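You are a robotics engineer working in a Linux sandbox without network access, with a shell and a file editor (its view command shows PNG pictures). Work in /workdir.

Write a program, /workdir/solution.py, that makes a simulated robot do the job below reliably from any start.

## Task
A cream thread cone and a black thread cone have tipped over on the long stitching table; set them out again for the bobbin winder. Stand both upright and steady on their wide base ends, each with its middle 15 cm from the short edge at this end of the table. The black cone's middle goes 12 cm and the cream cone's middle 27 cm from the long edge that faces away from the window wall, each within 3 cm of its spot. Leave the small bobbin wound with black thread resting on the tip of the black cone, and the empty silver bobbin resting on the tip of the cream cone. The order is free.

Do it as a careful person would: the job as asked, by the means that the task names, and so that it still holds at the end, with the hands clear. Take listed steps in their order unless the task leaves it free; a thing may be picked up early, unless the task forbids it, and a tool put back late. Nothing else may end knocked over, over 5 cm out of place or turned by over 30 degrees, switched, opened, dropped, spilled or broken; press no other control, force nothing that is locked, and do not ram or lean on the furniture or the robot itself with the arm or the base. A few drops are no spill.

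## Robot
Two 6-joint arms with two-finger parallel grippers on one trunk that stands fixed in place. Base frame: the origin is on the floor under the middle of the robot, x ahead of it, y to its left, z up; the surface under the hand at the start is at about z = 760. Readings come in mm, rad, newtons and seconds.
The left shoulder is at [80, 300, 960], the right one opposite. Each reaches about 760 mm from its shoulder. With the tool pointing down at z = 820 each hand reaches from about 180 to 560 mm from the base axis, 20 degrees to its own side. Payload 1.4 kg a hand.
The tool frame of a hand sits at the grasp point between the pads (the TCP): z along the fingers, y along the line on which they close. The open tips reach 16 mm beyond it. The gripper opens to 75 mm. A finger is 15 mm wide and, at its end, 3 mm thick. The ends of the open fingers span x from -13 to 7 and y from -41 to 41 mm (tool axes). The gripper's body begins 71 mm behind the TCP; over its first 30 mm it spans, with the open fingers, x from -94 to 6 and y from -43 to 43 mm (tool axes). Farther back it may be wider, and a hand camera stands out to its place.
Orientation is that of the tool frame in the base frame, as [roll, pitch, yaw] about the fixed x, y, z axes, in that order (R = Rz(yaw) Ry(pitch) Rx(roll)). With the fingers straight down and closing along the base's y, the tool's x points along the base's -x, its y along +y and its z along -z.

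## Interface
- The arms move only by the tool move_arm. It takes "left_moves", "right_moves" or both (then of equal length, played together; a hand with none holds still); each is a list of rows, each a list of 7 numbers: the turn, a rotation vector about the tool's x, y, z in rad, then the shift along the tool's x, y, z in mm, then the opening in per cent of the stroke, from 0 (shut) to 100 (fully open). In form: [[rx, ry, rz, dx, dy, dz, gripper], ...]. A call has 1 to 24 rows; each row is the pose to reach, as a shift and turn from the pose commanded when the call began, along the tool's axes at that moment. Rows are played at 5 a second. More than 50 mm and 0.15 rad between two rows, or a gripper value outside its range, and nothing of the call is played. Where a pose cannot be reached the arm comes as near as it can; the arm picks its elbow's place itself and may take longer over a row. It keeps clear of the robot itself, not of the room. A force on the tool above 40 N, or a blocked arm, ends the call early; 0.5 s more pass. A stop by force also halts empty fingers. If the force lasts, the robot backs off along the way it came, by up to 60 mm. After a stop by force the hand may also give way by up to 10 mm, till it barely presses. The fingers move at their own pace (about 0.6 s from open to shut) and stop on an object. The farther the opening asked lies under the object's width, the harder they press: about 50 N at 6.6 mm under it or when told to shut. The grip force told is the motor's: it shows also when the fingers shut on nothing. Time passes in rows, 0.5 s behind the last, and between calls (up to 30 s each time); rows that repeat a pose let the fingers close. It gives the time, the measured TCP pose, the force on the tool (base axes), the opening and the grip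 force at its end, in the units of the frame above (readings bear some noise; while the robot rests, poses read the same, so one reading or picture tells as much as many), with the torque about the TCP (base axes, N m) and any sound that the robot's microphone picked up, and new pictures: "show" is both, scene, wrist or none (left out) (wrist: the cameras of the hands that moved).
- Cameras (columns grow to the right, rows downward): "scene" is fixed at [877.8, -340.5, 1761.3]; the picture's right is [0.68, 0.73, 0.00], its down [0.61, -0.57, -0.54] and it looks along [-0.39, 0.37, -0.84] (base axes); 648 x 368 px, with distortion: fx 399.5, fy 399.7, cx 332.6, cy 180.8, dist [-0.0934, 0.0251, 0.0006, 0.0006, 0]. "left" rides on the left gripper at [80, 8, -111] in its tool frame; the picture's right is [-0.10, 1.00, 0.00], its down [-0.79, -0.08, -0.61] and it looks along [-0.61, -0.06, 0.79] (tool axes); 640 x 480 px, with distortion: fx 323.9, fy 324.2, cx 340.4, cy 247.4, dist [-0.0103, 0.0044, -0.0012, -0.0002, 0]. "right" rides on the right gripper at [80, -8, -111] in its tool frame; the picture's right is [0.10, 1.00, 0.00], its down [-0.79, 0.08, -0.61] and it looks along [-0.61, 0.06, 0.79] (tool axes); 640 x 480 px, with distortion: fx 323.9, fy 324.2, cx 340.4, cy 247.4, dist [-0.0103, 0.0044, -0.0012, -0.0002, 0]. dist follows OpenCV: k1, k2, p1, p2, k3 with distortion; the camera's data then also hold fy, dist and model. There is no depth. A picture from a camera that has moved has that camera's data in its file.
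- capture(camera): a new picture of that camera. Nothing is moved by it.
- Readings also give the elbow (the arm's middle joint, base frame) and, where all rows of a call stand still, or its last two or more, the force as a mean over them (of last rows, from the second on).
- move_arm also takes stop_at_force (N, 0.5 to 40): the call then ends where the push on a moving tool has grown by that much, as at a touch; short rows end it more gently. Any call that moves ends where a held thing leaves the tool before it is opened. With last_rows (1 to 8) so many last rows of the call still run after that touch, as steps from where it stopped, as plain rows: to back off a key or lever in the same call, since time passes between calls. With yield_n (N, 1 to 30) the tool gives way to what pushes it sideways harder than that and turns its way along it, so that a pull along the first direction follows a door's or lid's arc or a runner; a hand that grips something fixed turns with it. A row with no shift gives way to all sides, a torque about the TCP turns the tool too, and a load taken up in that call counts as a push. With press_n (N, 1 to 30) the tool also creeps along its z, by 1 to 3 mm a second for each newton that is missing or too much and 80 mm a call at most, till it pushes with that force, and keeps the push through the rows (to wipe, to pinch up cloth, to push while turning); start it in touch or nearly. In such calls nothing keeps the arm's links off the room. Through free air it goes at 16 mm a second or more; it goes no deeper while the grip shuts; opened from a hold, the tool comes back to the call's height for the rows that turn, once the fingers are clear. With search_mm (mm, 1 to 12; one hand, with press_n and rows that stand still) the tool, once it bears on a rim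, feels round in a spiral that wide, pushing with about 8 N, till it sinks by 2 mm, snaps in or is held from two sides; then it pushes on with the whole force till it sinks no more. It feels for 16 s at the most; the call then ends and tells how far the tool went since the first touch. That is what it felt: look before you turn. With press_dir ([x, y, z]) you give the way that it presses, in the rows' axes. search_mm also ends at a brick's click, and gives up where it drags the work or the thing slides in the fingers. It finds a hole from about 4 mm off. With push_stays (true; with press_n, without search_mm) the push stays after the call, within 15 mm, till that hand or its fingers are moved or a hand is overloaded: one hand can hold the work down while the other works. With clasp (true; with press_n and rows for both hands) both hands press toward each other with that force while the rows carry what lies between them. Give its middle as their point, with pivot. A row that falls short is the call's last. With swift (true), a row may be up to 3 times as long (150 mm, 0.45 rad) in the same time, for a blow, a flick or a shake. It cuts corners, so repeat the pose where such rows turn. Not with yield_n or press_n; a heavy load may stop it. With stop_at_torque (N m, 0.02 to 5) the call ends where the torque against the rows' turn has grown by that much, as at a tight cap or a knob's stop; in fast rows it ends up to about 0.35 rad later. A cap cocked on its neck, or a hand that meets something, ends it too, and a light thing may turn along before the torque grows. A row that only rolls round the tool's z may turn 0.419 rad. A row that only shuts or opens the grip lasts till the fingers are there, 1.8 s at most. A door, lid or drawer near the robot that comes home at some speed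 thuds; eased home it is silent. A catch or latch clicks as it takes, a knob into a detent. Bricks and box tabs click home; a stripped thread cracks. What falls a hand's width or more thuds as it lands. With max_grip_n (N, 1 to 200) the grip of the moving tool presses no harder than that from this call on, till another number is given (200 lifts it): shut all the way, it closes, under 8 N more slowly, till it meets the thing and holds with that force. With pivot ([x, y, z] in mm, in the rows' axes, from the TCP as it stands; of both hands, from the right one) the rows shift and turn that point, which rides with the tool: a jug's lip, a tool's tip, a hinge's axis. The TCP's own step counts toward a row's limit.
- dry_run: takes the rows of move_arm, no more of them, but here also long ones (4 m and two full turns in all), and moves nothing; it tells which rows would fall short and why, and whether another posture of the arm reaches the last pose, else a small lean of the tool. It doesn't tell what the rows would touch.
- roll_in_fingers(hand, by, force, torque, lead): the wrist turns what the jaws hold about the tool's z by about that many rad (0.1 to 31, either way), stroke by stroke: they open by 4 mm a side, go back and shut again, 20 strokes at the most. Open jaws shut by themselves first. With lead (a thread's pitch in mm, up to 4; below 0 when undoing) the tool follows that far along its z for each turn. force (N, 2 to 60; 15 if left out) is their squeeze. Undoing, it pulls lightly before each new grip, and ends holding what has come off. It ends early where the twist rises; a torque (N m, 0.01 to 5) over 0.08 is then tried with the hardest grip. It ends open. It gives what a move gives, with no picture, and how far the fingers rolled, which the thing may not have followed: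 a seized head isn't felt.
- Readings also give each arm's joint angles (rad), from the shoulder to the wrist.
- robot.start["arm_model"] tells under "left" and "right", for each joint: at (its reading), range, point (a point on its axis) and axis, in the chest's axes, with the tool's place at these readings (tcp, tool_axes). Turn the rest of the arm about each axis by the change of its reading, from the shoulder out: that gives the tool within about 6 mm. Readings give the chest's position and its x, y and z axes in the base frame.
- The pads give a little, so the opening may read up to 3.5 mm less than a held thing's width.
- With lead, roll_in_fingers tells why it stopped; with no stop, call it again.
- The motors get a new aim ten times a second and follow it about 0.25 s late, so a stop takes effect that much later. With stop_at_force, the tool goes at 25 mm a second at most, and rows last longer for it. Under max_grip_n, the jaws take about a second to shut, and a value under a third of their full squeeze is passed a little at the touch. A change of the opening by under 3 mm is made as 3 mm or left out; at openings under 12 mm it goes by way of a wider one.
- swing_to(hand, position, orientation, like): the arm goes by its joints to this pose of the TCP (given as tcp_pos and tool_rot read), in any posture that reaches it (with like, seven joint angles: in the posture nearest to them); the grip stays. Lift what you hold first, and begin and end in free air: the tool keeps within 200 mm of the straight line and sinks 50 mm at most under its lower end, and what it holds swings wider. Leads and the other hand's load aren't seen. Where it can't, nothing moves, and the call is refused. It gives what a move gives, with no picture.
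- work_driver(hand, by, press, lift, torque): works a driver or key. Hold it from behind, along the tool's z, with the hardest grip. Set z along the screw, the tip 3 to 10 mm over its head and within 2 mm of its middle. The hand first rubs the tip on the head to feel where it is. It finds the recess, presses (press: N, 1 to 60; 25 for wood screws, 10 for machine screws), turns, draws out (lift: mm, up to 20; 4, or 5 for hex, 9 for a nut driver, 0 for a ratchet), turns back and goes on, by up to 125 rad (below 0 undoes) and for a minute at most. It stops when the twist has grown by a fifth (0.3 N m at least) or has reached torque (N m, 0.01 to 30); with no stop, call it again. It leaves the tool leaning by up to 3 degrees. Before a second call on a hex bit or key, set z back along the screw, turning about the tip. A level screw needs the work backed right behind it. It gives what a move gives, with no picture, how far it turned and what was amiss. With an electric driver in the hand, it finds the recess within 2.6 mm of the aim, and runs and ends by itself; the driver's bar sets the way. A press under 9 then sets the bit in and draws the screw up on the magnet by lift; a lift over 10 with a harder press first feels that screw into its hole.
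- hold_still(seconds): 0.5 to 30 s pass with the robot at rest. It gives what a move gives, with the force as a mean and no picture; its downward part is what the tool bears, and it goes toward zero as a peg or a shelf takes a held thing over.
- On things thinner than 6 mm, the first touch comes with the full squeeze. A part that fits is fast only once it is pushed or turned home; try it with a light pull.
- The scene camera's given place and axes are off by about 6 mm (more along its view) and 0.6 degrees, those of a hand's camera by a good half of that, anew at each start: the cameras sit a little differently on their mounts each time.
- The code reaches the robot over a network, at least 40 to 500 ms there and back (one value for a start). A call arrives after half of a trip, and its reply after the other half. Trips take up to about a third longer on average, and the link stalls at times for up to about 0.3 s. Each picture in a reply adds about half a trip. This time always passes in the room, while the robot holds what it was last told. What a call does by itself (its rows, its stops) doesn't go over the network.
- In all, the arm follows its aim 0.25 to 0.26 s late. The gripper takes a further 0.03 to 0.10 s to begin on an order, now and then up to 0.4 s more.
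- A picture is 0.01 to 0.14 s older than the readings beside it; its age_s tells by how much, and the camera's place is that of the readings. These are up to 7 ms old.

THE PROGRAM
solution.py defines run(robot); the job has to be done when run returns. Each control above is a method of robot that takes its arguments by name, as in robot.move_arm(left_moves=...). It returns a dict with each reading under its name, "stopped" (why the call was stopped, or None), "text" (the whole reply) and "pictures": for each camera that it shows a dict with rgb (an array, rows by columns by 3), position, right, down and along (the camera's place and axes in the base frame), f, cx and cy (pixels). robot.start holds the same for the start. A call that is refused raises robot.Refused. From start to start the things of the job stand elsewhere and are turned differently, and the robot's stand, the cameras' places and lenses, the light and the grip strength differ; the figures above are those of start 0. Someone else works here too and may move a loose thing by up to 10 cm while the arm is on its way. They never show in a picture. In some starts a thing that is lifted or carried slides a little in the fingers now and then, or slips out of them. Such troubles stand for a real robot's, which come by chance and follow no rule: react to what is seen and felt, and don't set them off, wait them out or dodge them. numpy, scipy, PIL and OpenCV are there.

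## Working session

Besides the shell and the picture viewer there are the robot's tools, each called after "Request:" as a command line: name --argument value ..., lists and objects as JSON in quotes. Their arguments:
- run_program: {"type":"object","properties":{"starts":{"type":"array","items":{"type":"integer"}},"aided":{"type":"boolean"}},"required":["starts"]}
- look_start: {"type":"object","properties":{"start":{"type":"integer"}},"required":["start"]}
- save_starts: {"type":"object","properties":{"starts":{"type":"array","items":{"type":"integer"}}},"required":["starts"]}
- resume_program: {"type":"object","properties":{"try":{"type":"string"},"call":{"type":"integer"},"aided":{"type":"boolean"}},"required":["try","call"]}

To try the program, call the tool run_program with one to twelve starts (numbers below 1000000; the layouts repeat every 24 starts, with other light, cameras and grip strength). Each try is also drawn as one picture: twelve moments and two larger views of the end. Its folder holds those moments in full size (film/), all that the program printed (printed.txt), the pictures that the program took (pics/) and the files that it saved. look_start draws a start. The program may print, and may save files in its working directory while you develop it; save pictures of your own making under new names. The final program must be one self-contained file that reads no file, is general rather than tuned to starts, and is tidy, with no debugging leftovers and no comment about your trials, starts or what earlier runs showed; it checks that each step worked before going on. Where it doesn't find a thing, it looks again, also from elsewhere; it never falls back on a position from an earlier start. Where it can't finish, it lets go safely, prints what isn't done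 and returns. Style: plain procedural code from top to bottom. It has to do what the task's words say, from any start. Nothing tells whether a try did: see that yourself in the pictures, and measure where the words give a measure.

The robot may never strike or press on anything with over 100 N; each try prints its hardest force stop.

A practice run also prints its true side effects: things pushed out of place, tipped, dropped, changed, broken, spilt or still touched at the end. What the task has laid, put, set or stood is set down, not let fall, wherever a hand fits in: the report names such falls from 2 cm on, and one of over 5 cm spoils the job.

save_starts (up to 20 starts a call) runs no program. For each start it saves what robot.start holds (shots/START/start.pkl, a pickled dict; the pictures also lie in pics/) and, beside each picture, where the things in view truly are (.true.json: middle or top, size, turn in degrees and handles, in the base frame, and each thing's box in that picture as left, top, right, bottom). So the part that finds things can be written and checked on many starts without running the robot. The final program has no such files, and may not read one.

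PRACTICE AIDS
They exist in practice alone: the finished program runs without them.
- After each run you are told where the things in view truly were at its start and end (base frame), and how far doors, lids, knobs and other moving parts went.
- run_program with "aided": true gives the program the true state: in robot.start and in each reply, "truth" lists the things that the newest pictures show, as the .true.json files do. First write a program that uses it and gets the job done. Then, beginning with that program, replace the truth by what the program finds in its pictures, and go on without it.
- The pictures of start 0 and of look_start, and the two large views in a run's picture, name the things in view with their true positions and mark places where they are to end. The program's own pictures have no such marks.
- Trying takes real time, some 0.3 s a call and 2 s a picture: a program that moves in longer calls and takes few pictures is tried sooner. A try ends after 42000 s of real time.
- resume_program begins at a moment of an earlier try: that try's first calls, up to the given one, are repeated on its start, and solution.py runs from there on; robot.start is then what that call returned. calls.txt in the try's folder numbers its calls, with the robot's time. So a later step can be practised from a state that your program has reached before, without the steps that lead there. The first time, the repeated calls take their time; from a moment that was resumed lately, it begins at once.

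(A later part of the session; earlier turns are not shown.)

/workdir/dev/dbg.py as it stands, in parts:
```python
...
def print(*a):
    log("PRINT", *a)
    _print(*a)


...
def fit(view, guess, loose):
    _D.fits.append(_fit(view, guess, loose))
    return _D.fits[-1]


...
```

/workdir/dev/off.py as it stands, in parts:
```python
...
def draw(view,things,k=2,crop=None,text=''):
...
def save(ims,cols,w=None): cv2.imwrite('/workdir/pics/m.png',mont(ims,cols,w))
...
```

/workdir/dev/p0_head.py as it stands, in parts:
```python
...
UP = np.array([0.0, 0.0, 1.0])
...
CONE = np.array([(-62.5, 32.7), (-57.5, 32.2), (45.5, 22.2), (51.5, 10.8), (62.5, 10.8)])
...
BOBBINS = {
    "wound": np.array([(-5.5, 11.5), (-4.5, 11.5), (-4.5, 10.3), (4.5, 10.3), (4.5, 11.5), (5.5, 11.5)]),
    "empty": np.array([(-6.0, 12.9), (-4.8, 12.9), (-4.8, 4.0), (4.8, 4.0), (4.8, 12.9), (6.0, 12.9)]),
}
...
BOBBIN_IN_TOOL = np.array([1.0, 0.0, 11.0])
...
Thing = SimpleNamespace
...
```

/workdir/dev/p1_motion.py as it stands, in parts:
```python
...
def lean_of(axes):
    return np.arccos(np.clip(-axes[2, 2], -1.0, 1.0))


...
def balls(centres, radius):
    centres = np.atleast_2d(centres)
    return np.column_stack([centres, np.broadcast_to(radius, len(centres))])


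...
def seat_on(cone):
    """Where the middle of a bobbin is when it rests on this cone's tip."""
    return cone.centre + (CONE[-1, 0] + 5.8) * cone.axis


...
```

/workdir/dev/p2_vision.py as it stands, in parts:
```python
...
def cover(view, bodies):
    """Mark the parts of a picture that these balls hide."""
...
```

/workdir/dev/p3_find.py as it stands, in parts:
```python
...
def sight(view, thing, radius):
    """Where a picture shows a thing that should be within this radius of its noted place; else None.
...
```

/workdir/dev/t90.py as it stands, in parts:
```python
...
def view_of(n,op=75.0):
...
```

View /workdir/runs/046_start529/film.png

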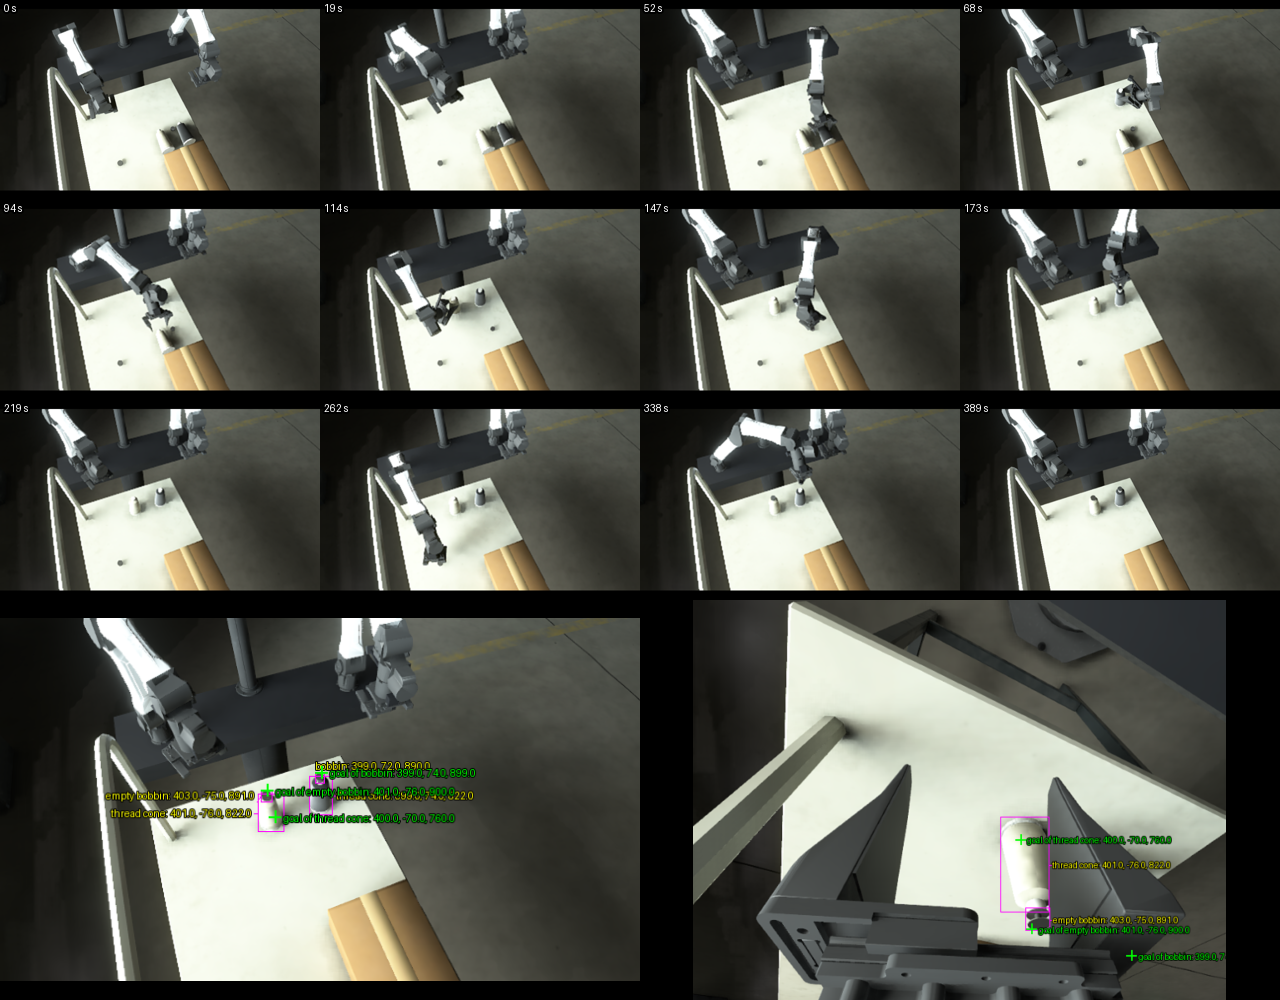

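View /workdir/runs/046_start531/film.png

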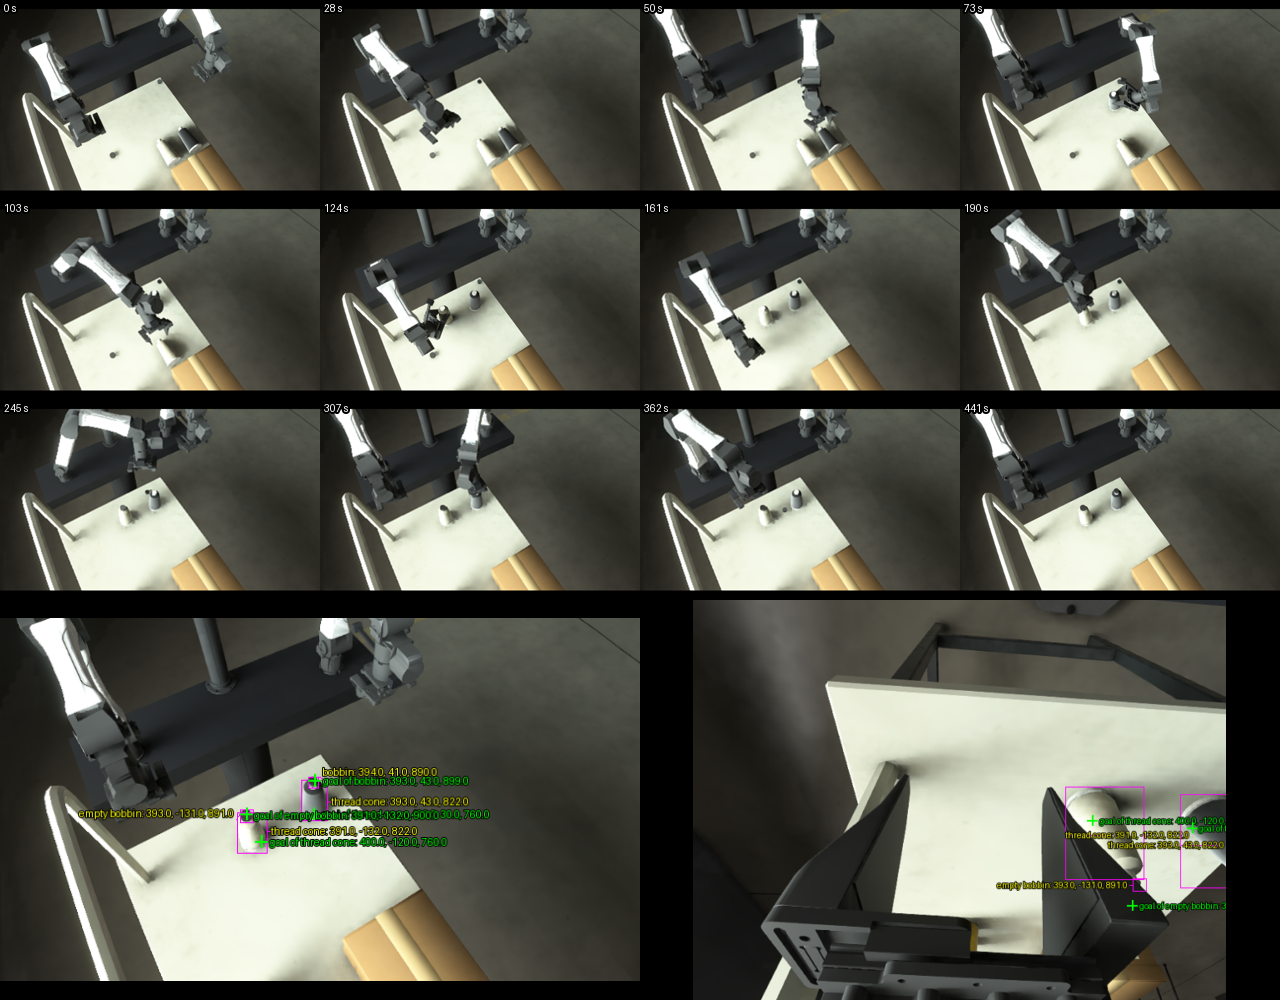

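View /workdir/runs/046_start537/film.png

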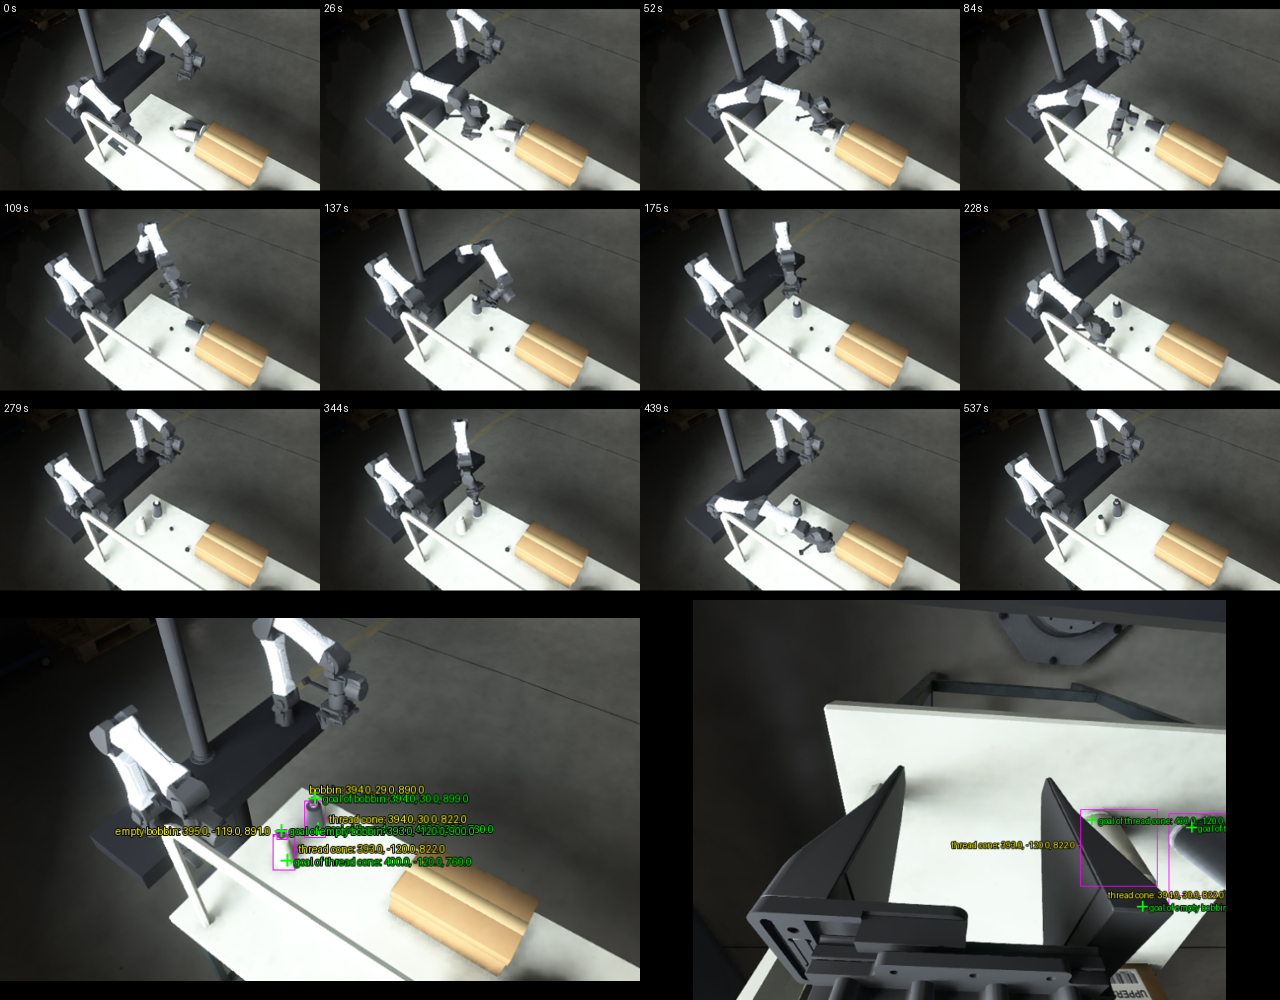

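```bash
cd /workdir && python3 - <<'E'
from PIL import Image, ImageDraw
def mk(run,fs,out):
    m=Image.new('RGB',(1600,400*((len(fs)+3)//4)))
    for i,f in enumerate(fs):
        c=Image.open(f'runs/{run}/pics/{f}.png').convert('RGB').crop((220,130,460,370)).resize((400,400),Image.LANCZOS)
        ImageDraw.Draw(c).text((4,4),f,fill=(255,0,0)); m.paste(c,(i%4*400,i//4*400))
    m.save(out)
mk('046_start529',[f'{n}_left' for n in (118,124,127,129,135,141,149,155,162,165,169,172)],'pics/a.png')
mk('046_start531',[f'{n}_left' for n in (197,202,207,209,212,221,228,231,234,238,241)],'pics/b.png')
E
sed -n '100,150p' runs/046_start529/calls.txt | tr '\n' ';'; echo; sed -n '175,215p' runs/046_start531/calls.txt | tr '\n' ';'
```

```text
100 159.6 s move_arm;101 162.4 s move_arm;102 164.4 s move_arm;103 164.5 s capture;104 164.6 s capture;105 169.9 s move_arm;106 170.0 s capture;107 170.1 s capture;108 170.4 s capture;109 170.5 s capture;110 173.3 s move_arm;111 174.1 s move_arm;112 174.9 s move_arm;113 174.9 s capture;114 175.0 s capture;115 176.7 s move_arm;116 178.4 s move_arm;117 179.2 s move_arm;118 179.9 s move_arm;119 180.0 s capture;120 180.1 s capture;121 182.1 s move_arm;122 183.0 s move_arm;123 183.8 s move_arm;124 185.7 s move_arm;125 186.5 s move_arm;126 186.5 s capture;127 186.6 s capture;128 188.5 s move_arm;129 189.3 s move_arm;130 191.1 s move_arm;131 191.8 s move_arm;132 191.9 s capture;133 192.0 s capture;134 193.5 s move_arm;135 194.7 s move_arm;136 195.6 s move_arm;137 197.4 s move_arm;138 197.4 s capture;139 197.5 s capture;140 201.5 s move_arm;141 201.6 s capture;142 201.6 s capture;143 204.9 s move_arm;144 205.0 s capture;145 205.1 s capture;146 210.1 s move_arm;147 210.2 s capture;148 210.2 s capture;149 214.3 s move_arm;150 214.3 s capture;
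175 290.8 s move_arm;176 295.2 s move_arm;177 295.3 s capture;178 295.5 s capture;179 295.9 s capture;180 296.1 s capture;181 297.8 s move_arm;182 297.9 s capture;183 298.0 s capture;184 299.4 s move_arm;185 300.4 s move_arm;186 301.1 s move_arm;187 302.0 s move_arm;188 303.5 s move_arm;189 304.3 s move_arm;190 305.1 s move_arm;191 305.2 s capture;192 305.4 s capture;193 307.0 s move_arm;194 308.0 s move_arm;195 309.0 s move_arm;196 310.8 s move_arm;197 311.0 s capture;198 311.2 s capture;199 314.4 s move_arm;200 314.5 s capture;201 314.6 s capture;202 318.2 s move_arm;203 318.4 s capture;204 318.5 s capture;205 323.5 s move_arm;206 323.6 s capture;207 323.8 s capture;208 327.9 s move_arm;209 328.0 s capture;210 328.2 s capture;211 333.5 s move_arm;212 336.9 s move_arm;213 337.0 s capture;214 337.2 s capture;215 341.7 s move_arm;
```

View /workdir/pics/a.png

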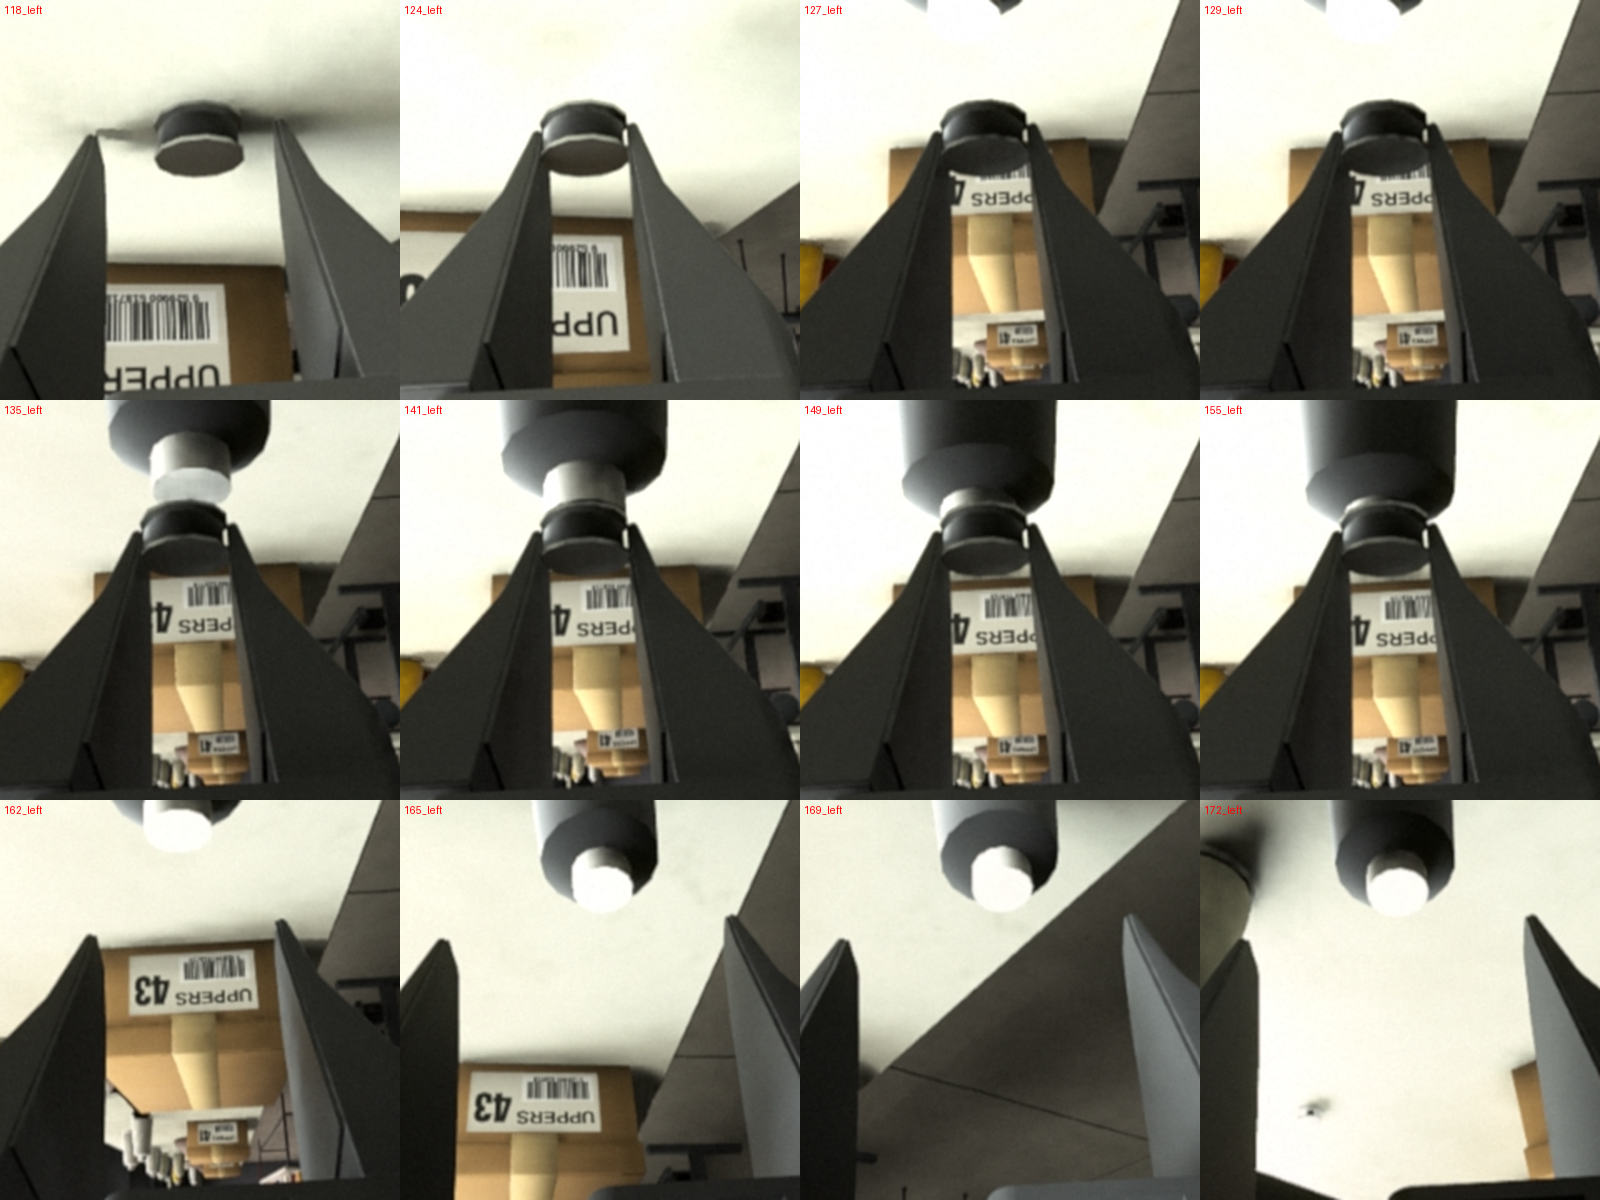

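View /workdir/pics/b.png

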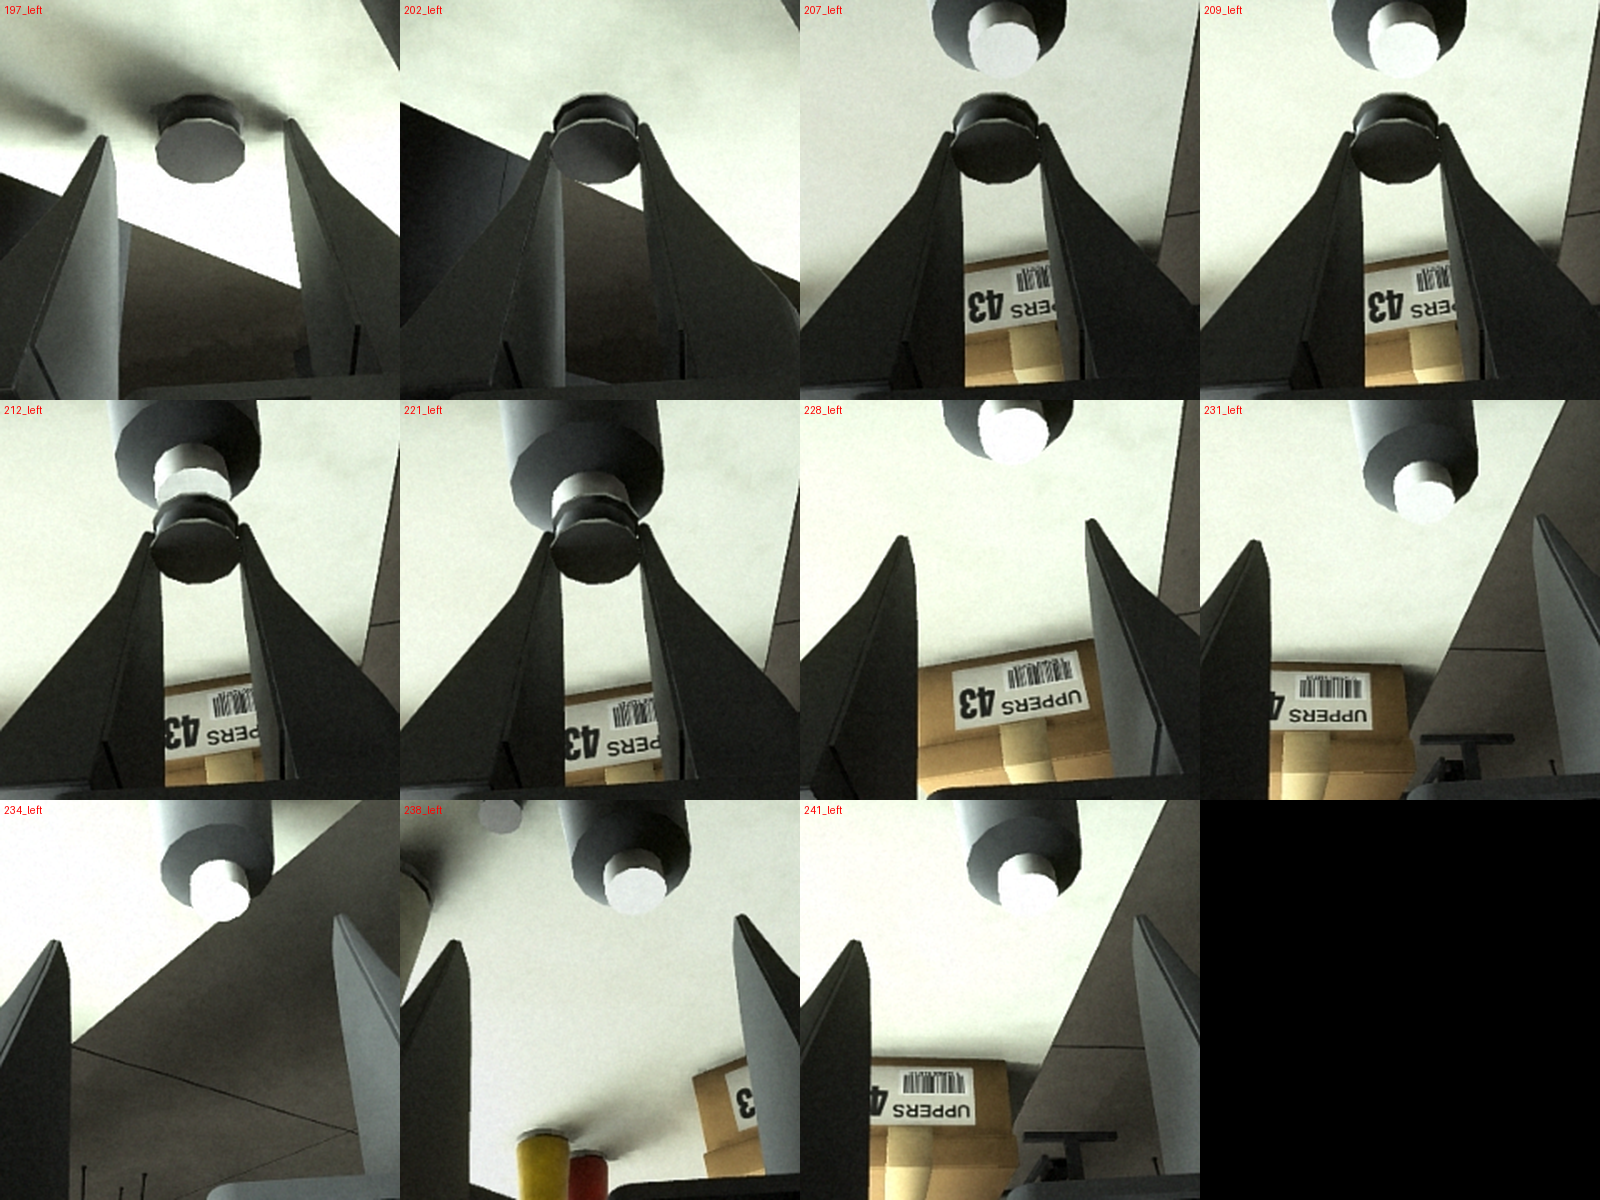

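```bash
cd /workdir/dev && sed -n '/^_wrap\|^for _n\|^_w/p' dbg.py | head -40; sed -n 80,200p dbg.py; cat > t93.py <<'E'
import t90
from t90 import *
def series(run,hand,pre,ns,cone_xy,width=23.0,kind='wound'):
    t90.D=f'/workdir/runs/{run}/pics/'
    E=[e for e in (view_of(f'{n:03d}_{hand}',op)[1] for n,op in pre) if e is not None]
    err=np.median(E,axis=0) if E else np.zeros(3);print('mount',err,len(E))
    cone=Thing(shape=CONE,centre=np.r_[cone_xy,822.5],axis=UP);ims=[]
    for n in ns:
        v,e,place,axes=view_of(f'{n:03d}_{hand}',width)
        if e is not None: v.position=v.position-axes@e
        v.position=v.position+axes@err
        ax=max((fit(v,Thing(shape=BOBBINS[kind],centre=place+axes@(BOBBIN_IN_TOOL+[dx,0,0]),axis=UP),np.array([6,6,6,.1,.1,.1])) for dx in (-3,0,3)),key=lambda t:t.score)
        b=ax
        cover(v,balls(b.centre,13.5))
        c=sight(v,cone,40.0)
        if c is None: print(n,'no cone');continue
        cone=c
        print(n,'tcp',place,'lean %.0f'%np.degrees(lean_of(axes)),'bob %.2f'%b.score,axes.T@(b.centre-place),(b.axis*100).round(),'cone %.2f'%c.score,c.centre,(c.axis*100).round(),'bob-seat',b.centre-seat_on(c))
        ims.append(draw(v,[c,b],3,(340,150,170,230),str(n)))
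    return ims
if __name__=='__main__':
    ims=series('046_start529','left',[(n,75.0) for n in (20,24,27,51,100,104,165,169,172)],[129,135,141,149,155],(399,74))
    ims+=series('046_start531','left',[(n,75.0) for n in (21,25,28,52,184,231,234,238)],[209,212,221],(393,43))
    save(ims,4)
E
python3 t93.py
```

```text
_wrap("table_in", after=lambda r, v: r and (r[0], np.degrees(r[1][0, 1])))
_wrap("cones_in", after=lambda r, v, *a: " ".join(_s(t) + str(cone_name(v, t)) for t in r if t.score > .25))
_wrap("bobbins_in", after=lambda r, v, *a: " ".join(_s(t) for t in r))
_wrap("place_over_tip", after=lambda r, job, h, height=None: (height, r - read_pose(job, h)[0]))
_wrap("reach_round", after=lambda r, job, n, g: _s(in_tool(r, *read_pose(job, g.hand))))
_wrap("cone_in_way", after=lambda r, job, n: r)
_wrap("name_by_feel", after=lambda r, job, n, w: (n, w, r))
_wrap("take_in", after=lambda r, job, v: (list(r), "clutter", len(job.clutter["hand"]) // 4, "mounts", {h: len(m) for h, m in job.mount_errors.items()}))
_wrap("sight", after=lambda r, v, t, rad: _s(r) + (f" moved {r.centre - t.centre}" if r else f" {[round(t.score, 2) for t in _D.fits[-3:]]}"))
_wrap("bobbin_on_tip", after=lambda r, v, c, n: _s(r) + (f" off {r.centre - seat_on(c)}" if r else ""))
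_wrap("plan_grasp", after=lambda g, job, n, e, hs: g and f"{n} {e} {g.hand} cost {g.cost:.2f} {g.place} head {np.degrees(heading_of(g.axes)):.0f} lean {np.degrees(np.arccos(-g.axes[2, 2])):.0f} op {g.opening} room {room_at(job, g.hand, [g.place], g.axes, g.opening, obstacles(job, g.hand, [n])):.0f}")
_wrap("carry", after=lambda r, job, h, e: r and f"{e} {r[0]} head {np.degrees(heading_of(r[1])):.0f} lean {np.degrees(np.arccos(-r[1][2, 2])):.0f}")
_wrap("check_load", after=lambda r, job, h: (_s(job.load[h]), [round(t.score, 2) for t in _D.fits]))
_wrap("set_right", after=lambda r, job, v: (r, v.position))
_wrap("shift_spots", after=lambda r, job, a, b: (r, "shift", job.spot_shift, b is not None and {n: (b - on_table(job, *SPOTS[n]))[:2] for n in SPOTS if level_distance(b, on_table(job, *SPOTS[n])) < 80}))
for _n in ("attend_to", "hunt", "pick_up", "put_aside", "let_go", "recover", "review", "touch_down", "check_cone", "check_bobbin", "check_spot"):
    _D.n += 1
    _D.fits = []
    return view


_wrap("table_in", after=lambda r, v: r and (r[0], np.degrees(r[1][0, 1])))
_wrap("cones_in", after=lambda r, v, *a: " ".join(_s(t) + str(cone_name(v, t)) for t in r if t.score > .25))
_wrap("bobbins_in", after=lambda r, v, *a: " ".join(_s(t) for t in r))
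_wrap("place_over_tip", after=lambda r, job, h, height=None: (height, r - read_pose(job, h)[0]))
_wrap("reach_round", after=lambda r, job, n, g: _s(in_tool(r, *read_pose(job, g.hand))))
_wrap("cone_in_way", after=lambda r, job, n: r)
_wrap("name_by_feel", after=lambda r, job, n, w: (n, w, r))
_fit = fit


def fit(view, guess, loose):
    _D.fits.append(_fit(view, guess, loose))
    return _D.fits[-1]


_wrap("take_in", after=lambda r, job, v: (list(r), "clutter", len(job.clutter["hand"]) // 4, "mounts", {h: len(m) for h, m in job.mount_errors.items()}))
_wrap("sight", after=lambda r, v, t, rad: _s(r) + (f" moved {r.centre - t.centre}" if r else f" {[round(t.score, 2) for t in _D.fits[-3:]]}"))
_wrap("bobbin_on_tip", after=lambda r, v, c, n: _s(r) + (f" off {r.centre - seat_on(c)}" if r else ""))
_wrap("plan_grasp", after=lambda g, job, n, e, hs: g and f"{n} {e} {g.hand} cost {g.cost:.2f} {g.place} head {np.degrees(heading_of(g.axes)):.0f} lean {np.degrees(np.arccos(-g.axes[2, 2])):.0f} op {g.opening} room {room_at(job, g.hand, [g.place], g.axes, g.opening, obstacles(job, g.hand, [n])):.0f}")
_wrap("carry", after=lambda r, job, h, e: r and f"{e} {r[0]} head {np.degrees(heading_of(r[1])):.0f} lean {np.degrees(np.arccos(-r[1][2, 2])):.0f}")
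_wrap("check_load", after=lambda r, job, h: (_s(job.load[h]), [round(t.score, 2) for t in _D.fits]))
_wrap("set_right", after=lambda r, job, v: (r, v.position))
_wrap("shift_spots", after=lambda r, job, a, b: (r, "shift", job.spot_shift, b is not None and {n: (b - on_table(job, *SPOTS[n]))[:2] for n in SPOTS if level_distance(b, on_table(job, *SPOTS[n])) < 80}))
for _n in ("attend_to", "hunt", "pick_up", "put_aside", "let_go", "recover", "review", "touch_down", "check_cone", "check_bobbin", "check_spot"):
    _wrap(_n, before=lambda job, *a: "=== " + " ".join(str(x) for x in a if not isinstance(x, np.ndarray)))
_run = run


def run(robot):
    try:
        _run(robot)
    finally:
        log("END", _D.job.done, _D.job.attempts)
mount [ 0.4  3.9 -1.1] 1
129 tcp [392.3  72.8 943.5] lean 32 bob 0.53 [ 5.1 -0.1 11.1] [ -7.   4. 100.] cone 0.51 [401.9  62.5 825.6] [ -5.   4. 100.] bob-seat [-4.9  7.  37.6]
135 tcp [398.5  66.2 915.5] lean 32 bob 0.54 [ 5.3 -0.  10.9] [ -8.   4. 100.] cone 0.54 [397.2  64.3 828.3] [ -1.   5. 100.] bob-seat [ 3.4 -2.1  7.1]
141 tcp [397.8  67.3 906.4] lean 33 bob 0.52 [ 5.2 -0.1  9.3] [ -6.   6. 100.] cone 0.43 [399.9  64.6 825.9] [ -2.   4. 100.] bob-seat [ 0.2 -0.8  1.8]
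149 tcp [385.8  70.5 906.1] lean 33 bob 0.57 [ 5.2 -0.1  9.6] [ -3.   7. 100.] cone 0.48 [402.4  65.5 824.9] [ -3.   4. 100.] bob-seat [-13.8   1.3   2.2]
155 tcp [381.1  69.1 905.9] lean 33 bob 0.57 [ 6.6 -0.1  8.8] [ -3.   2. 100.] cone 0.49 [402.4  64.4 824.8] [ -4.   5. 100.] bob-seat [-19.7   0.4   2. ]
mount [ 1.2  1.  -1.9] 2
209 tcp [387.5  20.3 938.8] lean 16 bob 0.68 [ 5.8 -0.  10.1] [ -6.  -5. 100.] cone 0.57 [386.9  22.2 827.6] [ -1.   5. 100.] bob-seat [-1.7 -4.8 31.7]
212 tcp [388.9  25.1 917.9] lean 15 bob 0.68 [ 5.6  0.  10.4] [ -7.  -2. 100.] cone 0.62 [388.1  22.6 828.1] [ -3.   5. 100.] bob-seat [ 0.3 -0.6 10.2]
221 tcp [388.3  25.7 905. ] lean 16 bob 0.65 [ 4.9 -0.2 11. ] [ -6.  -3. 100.] cone 0.56 [387.2  22.7 828. ] [ -4.   5. 100.] bob-seat [ 1.9 -0.5 -3.1]
```

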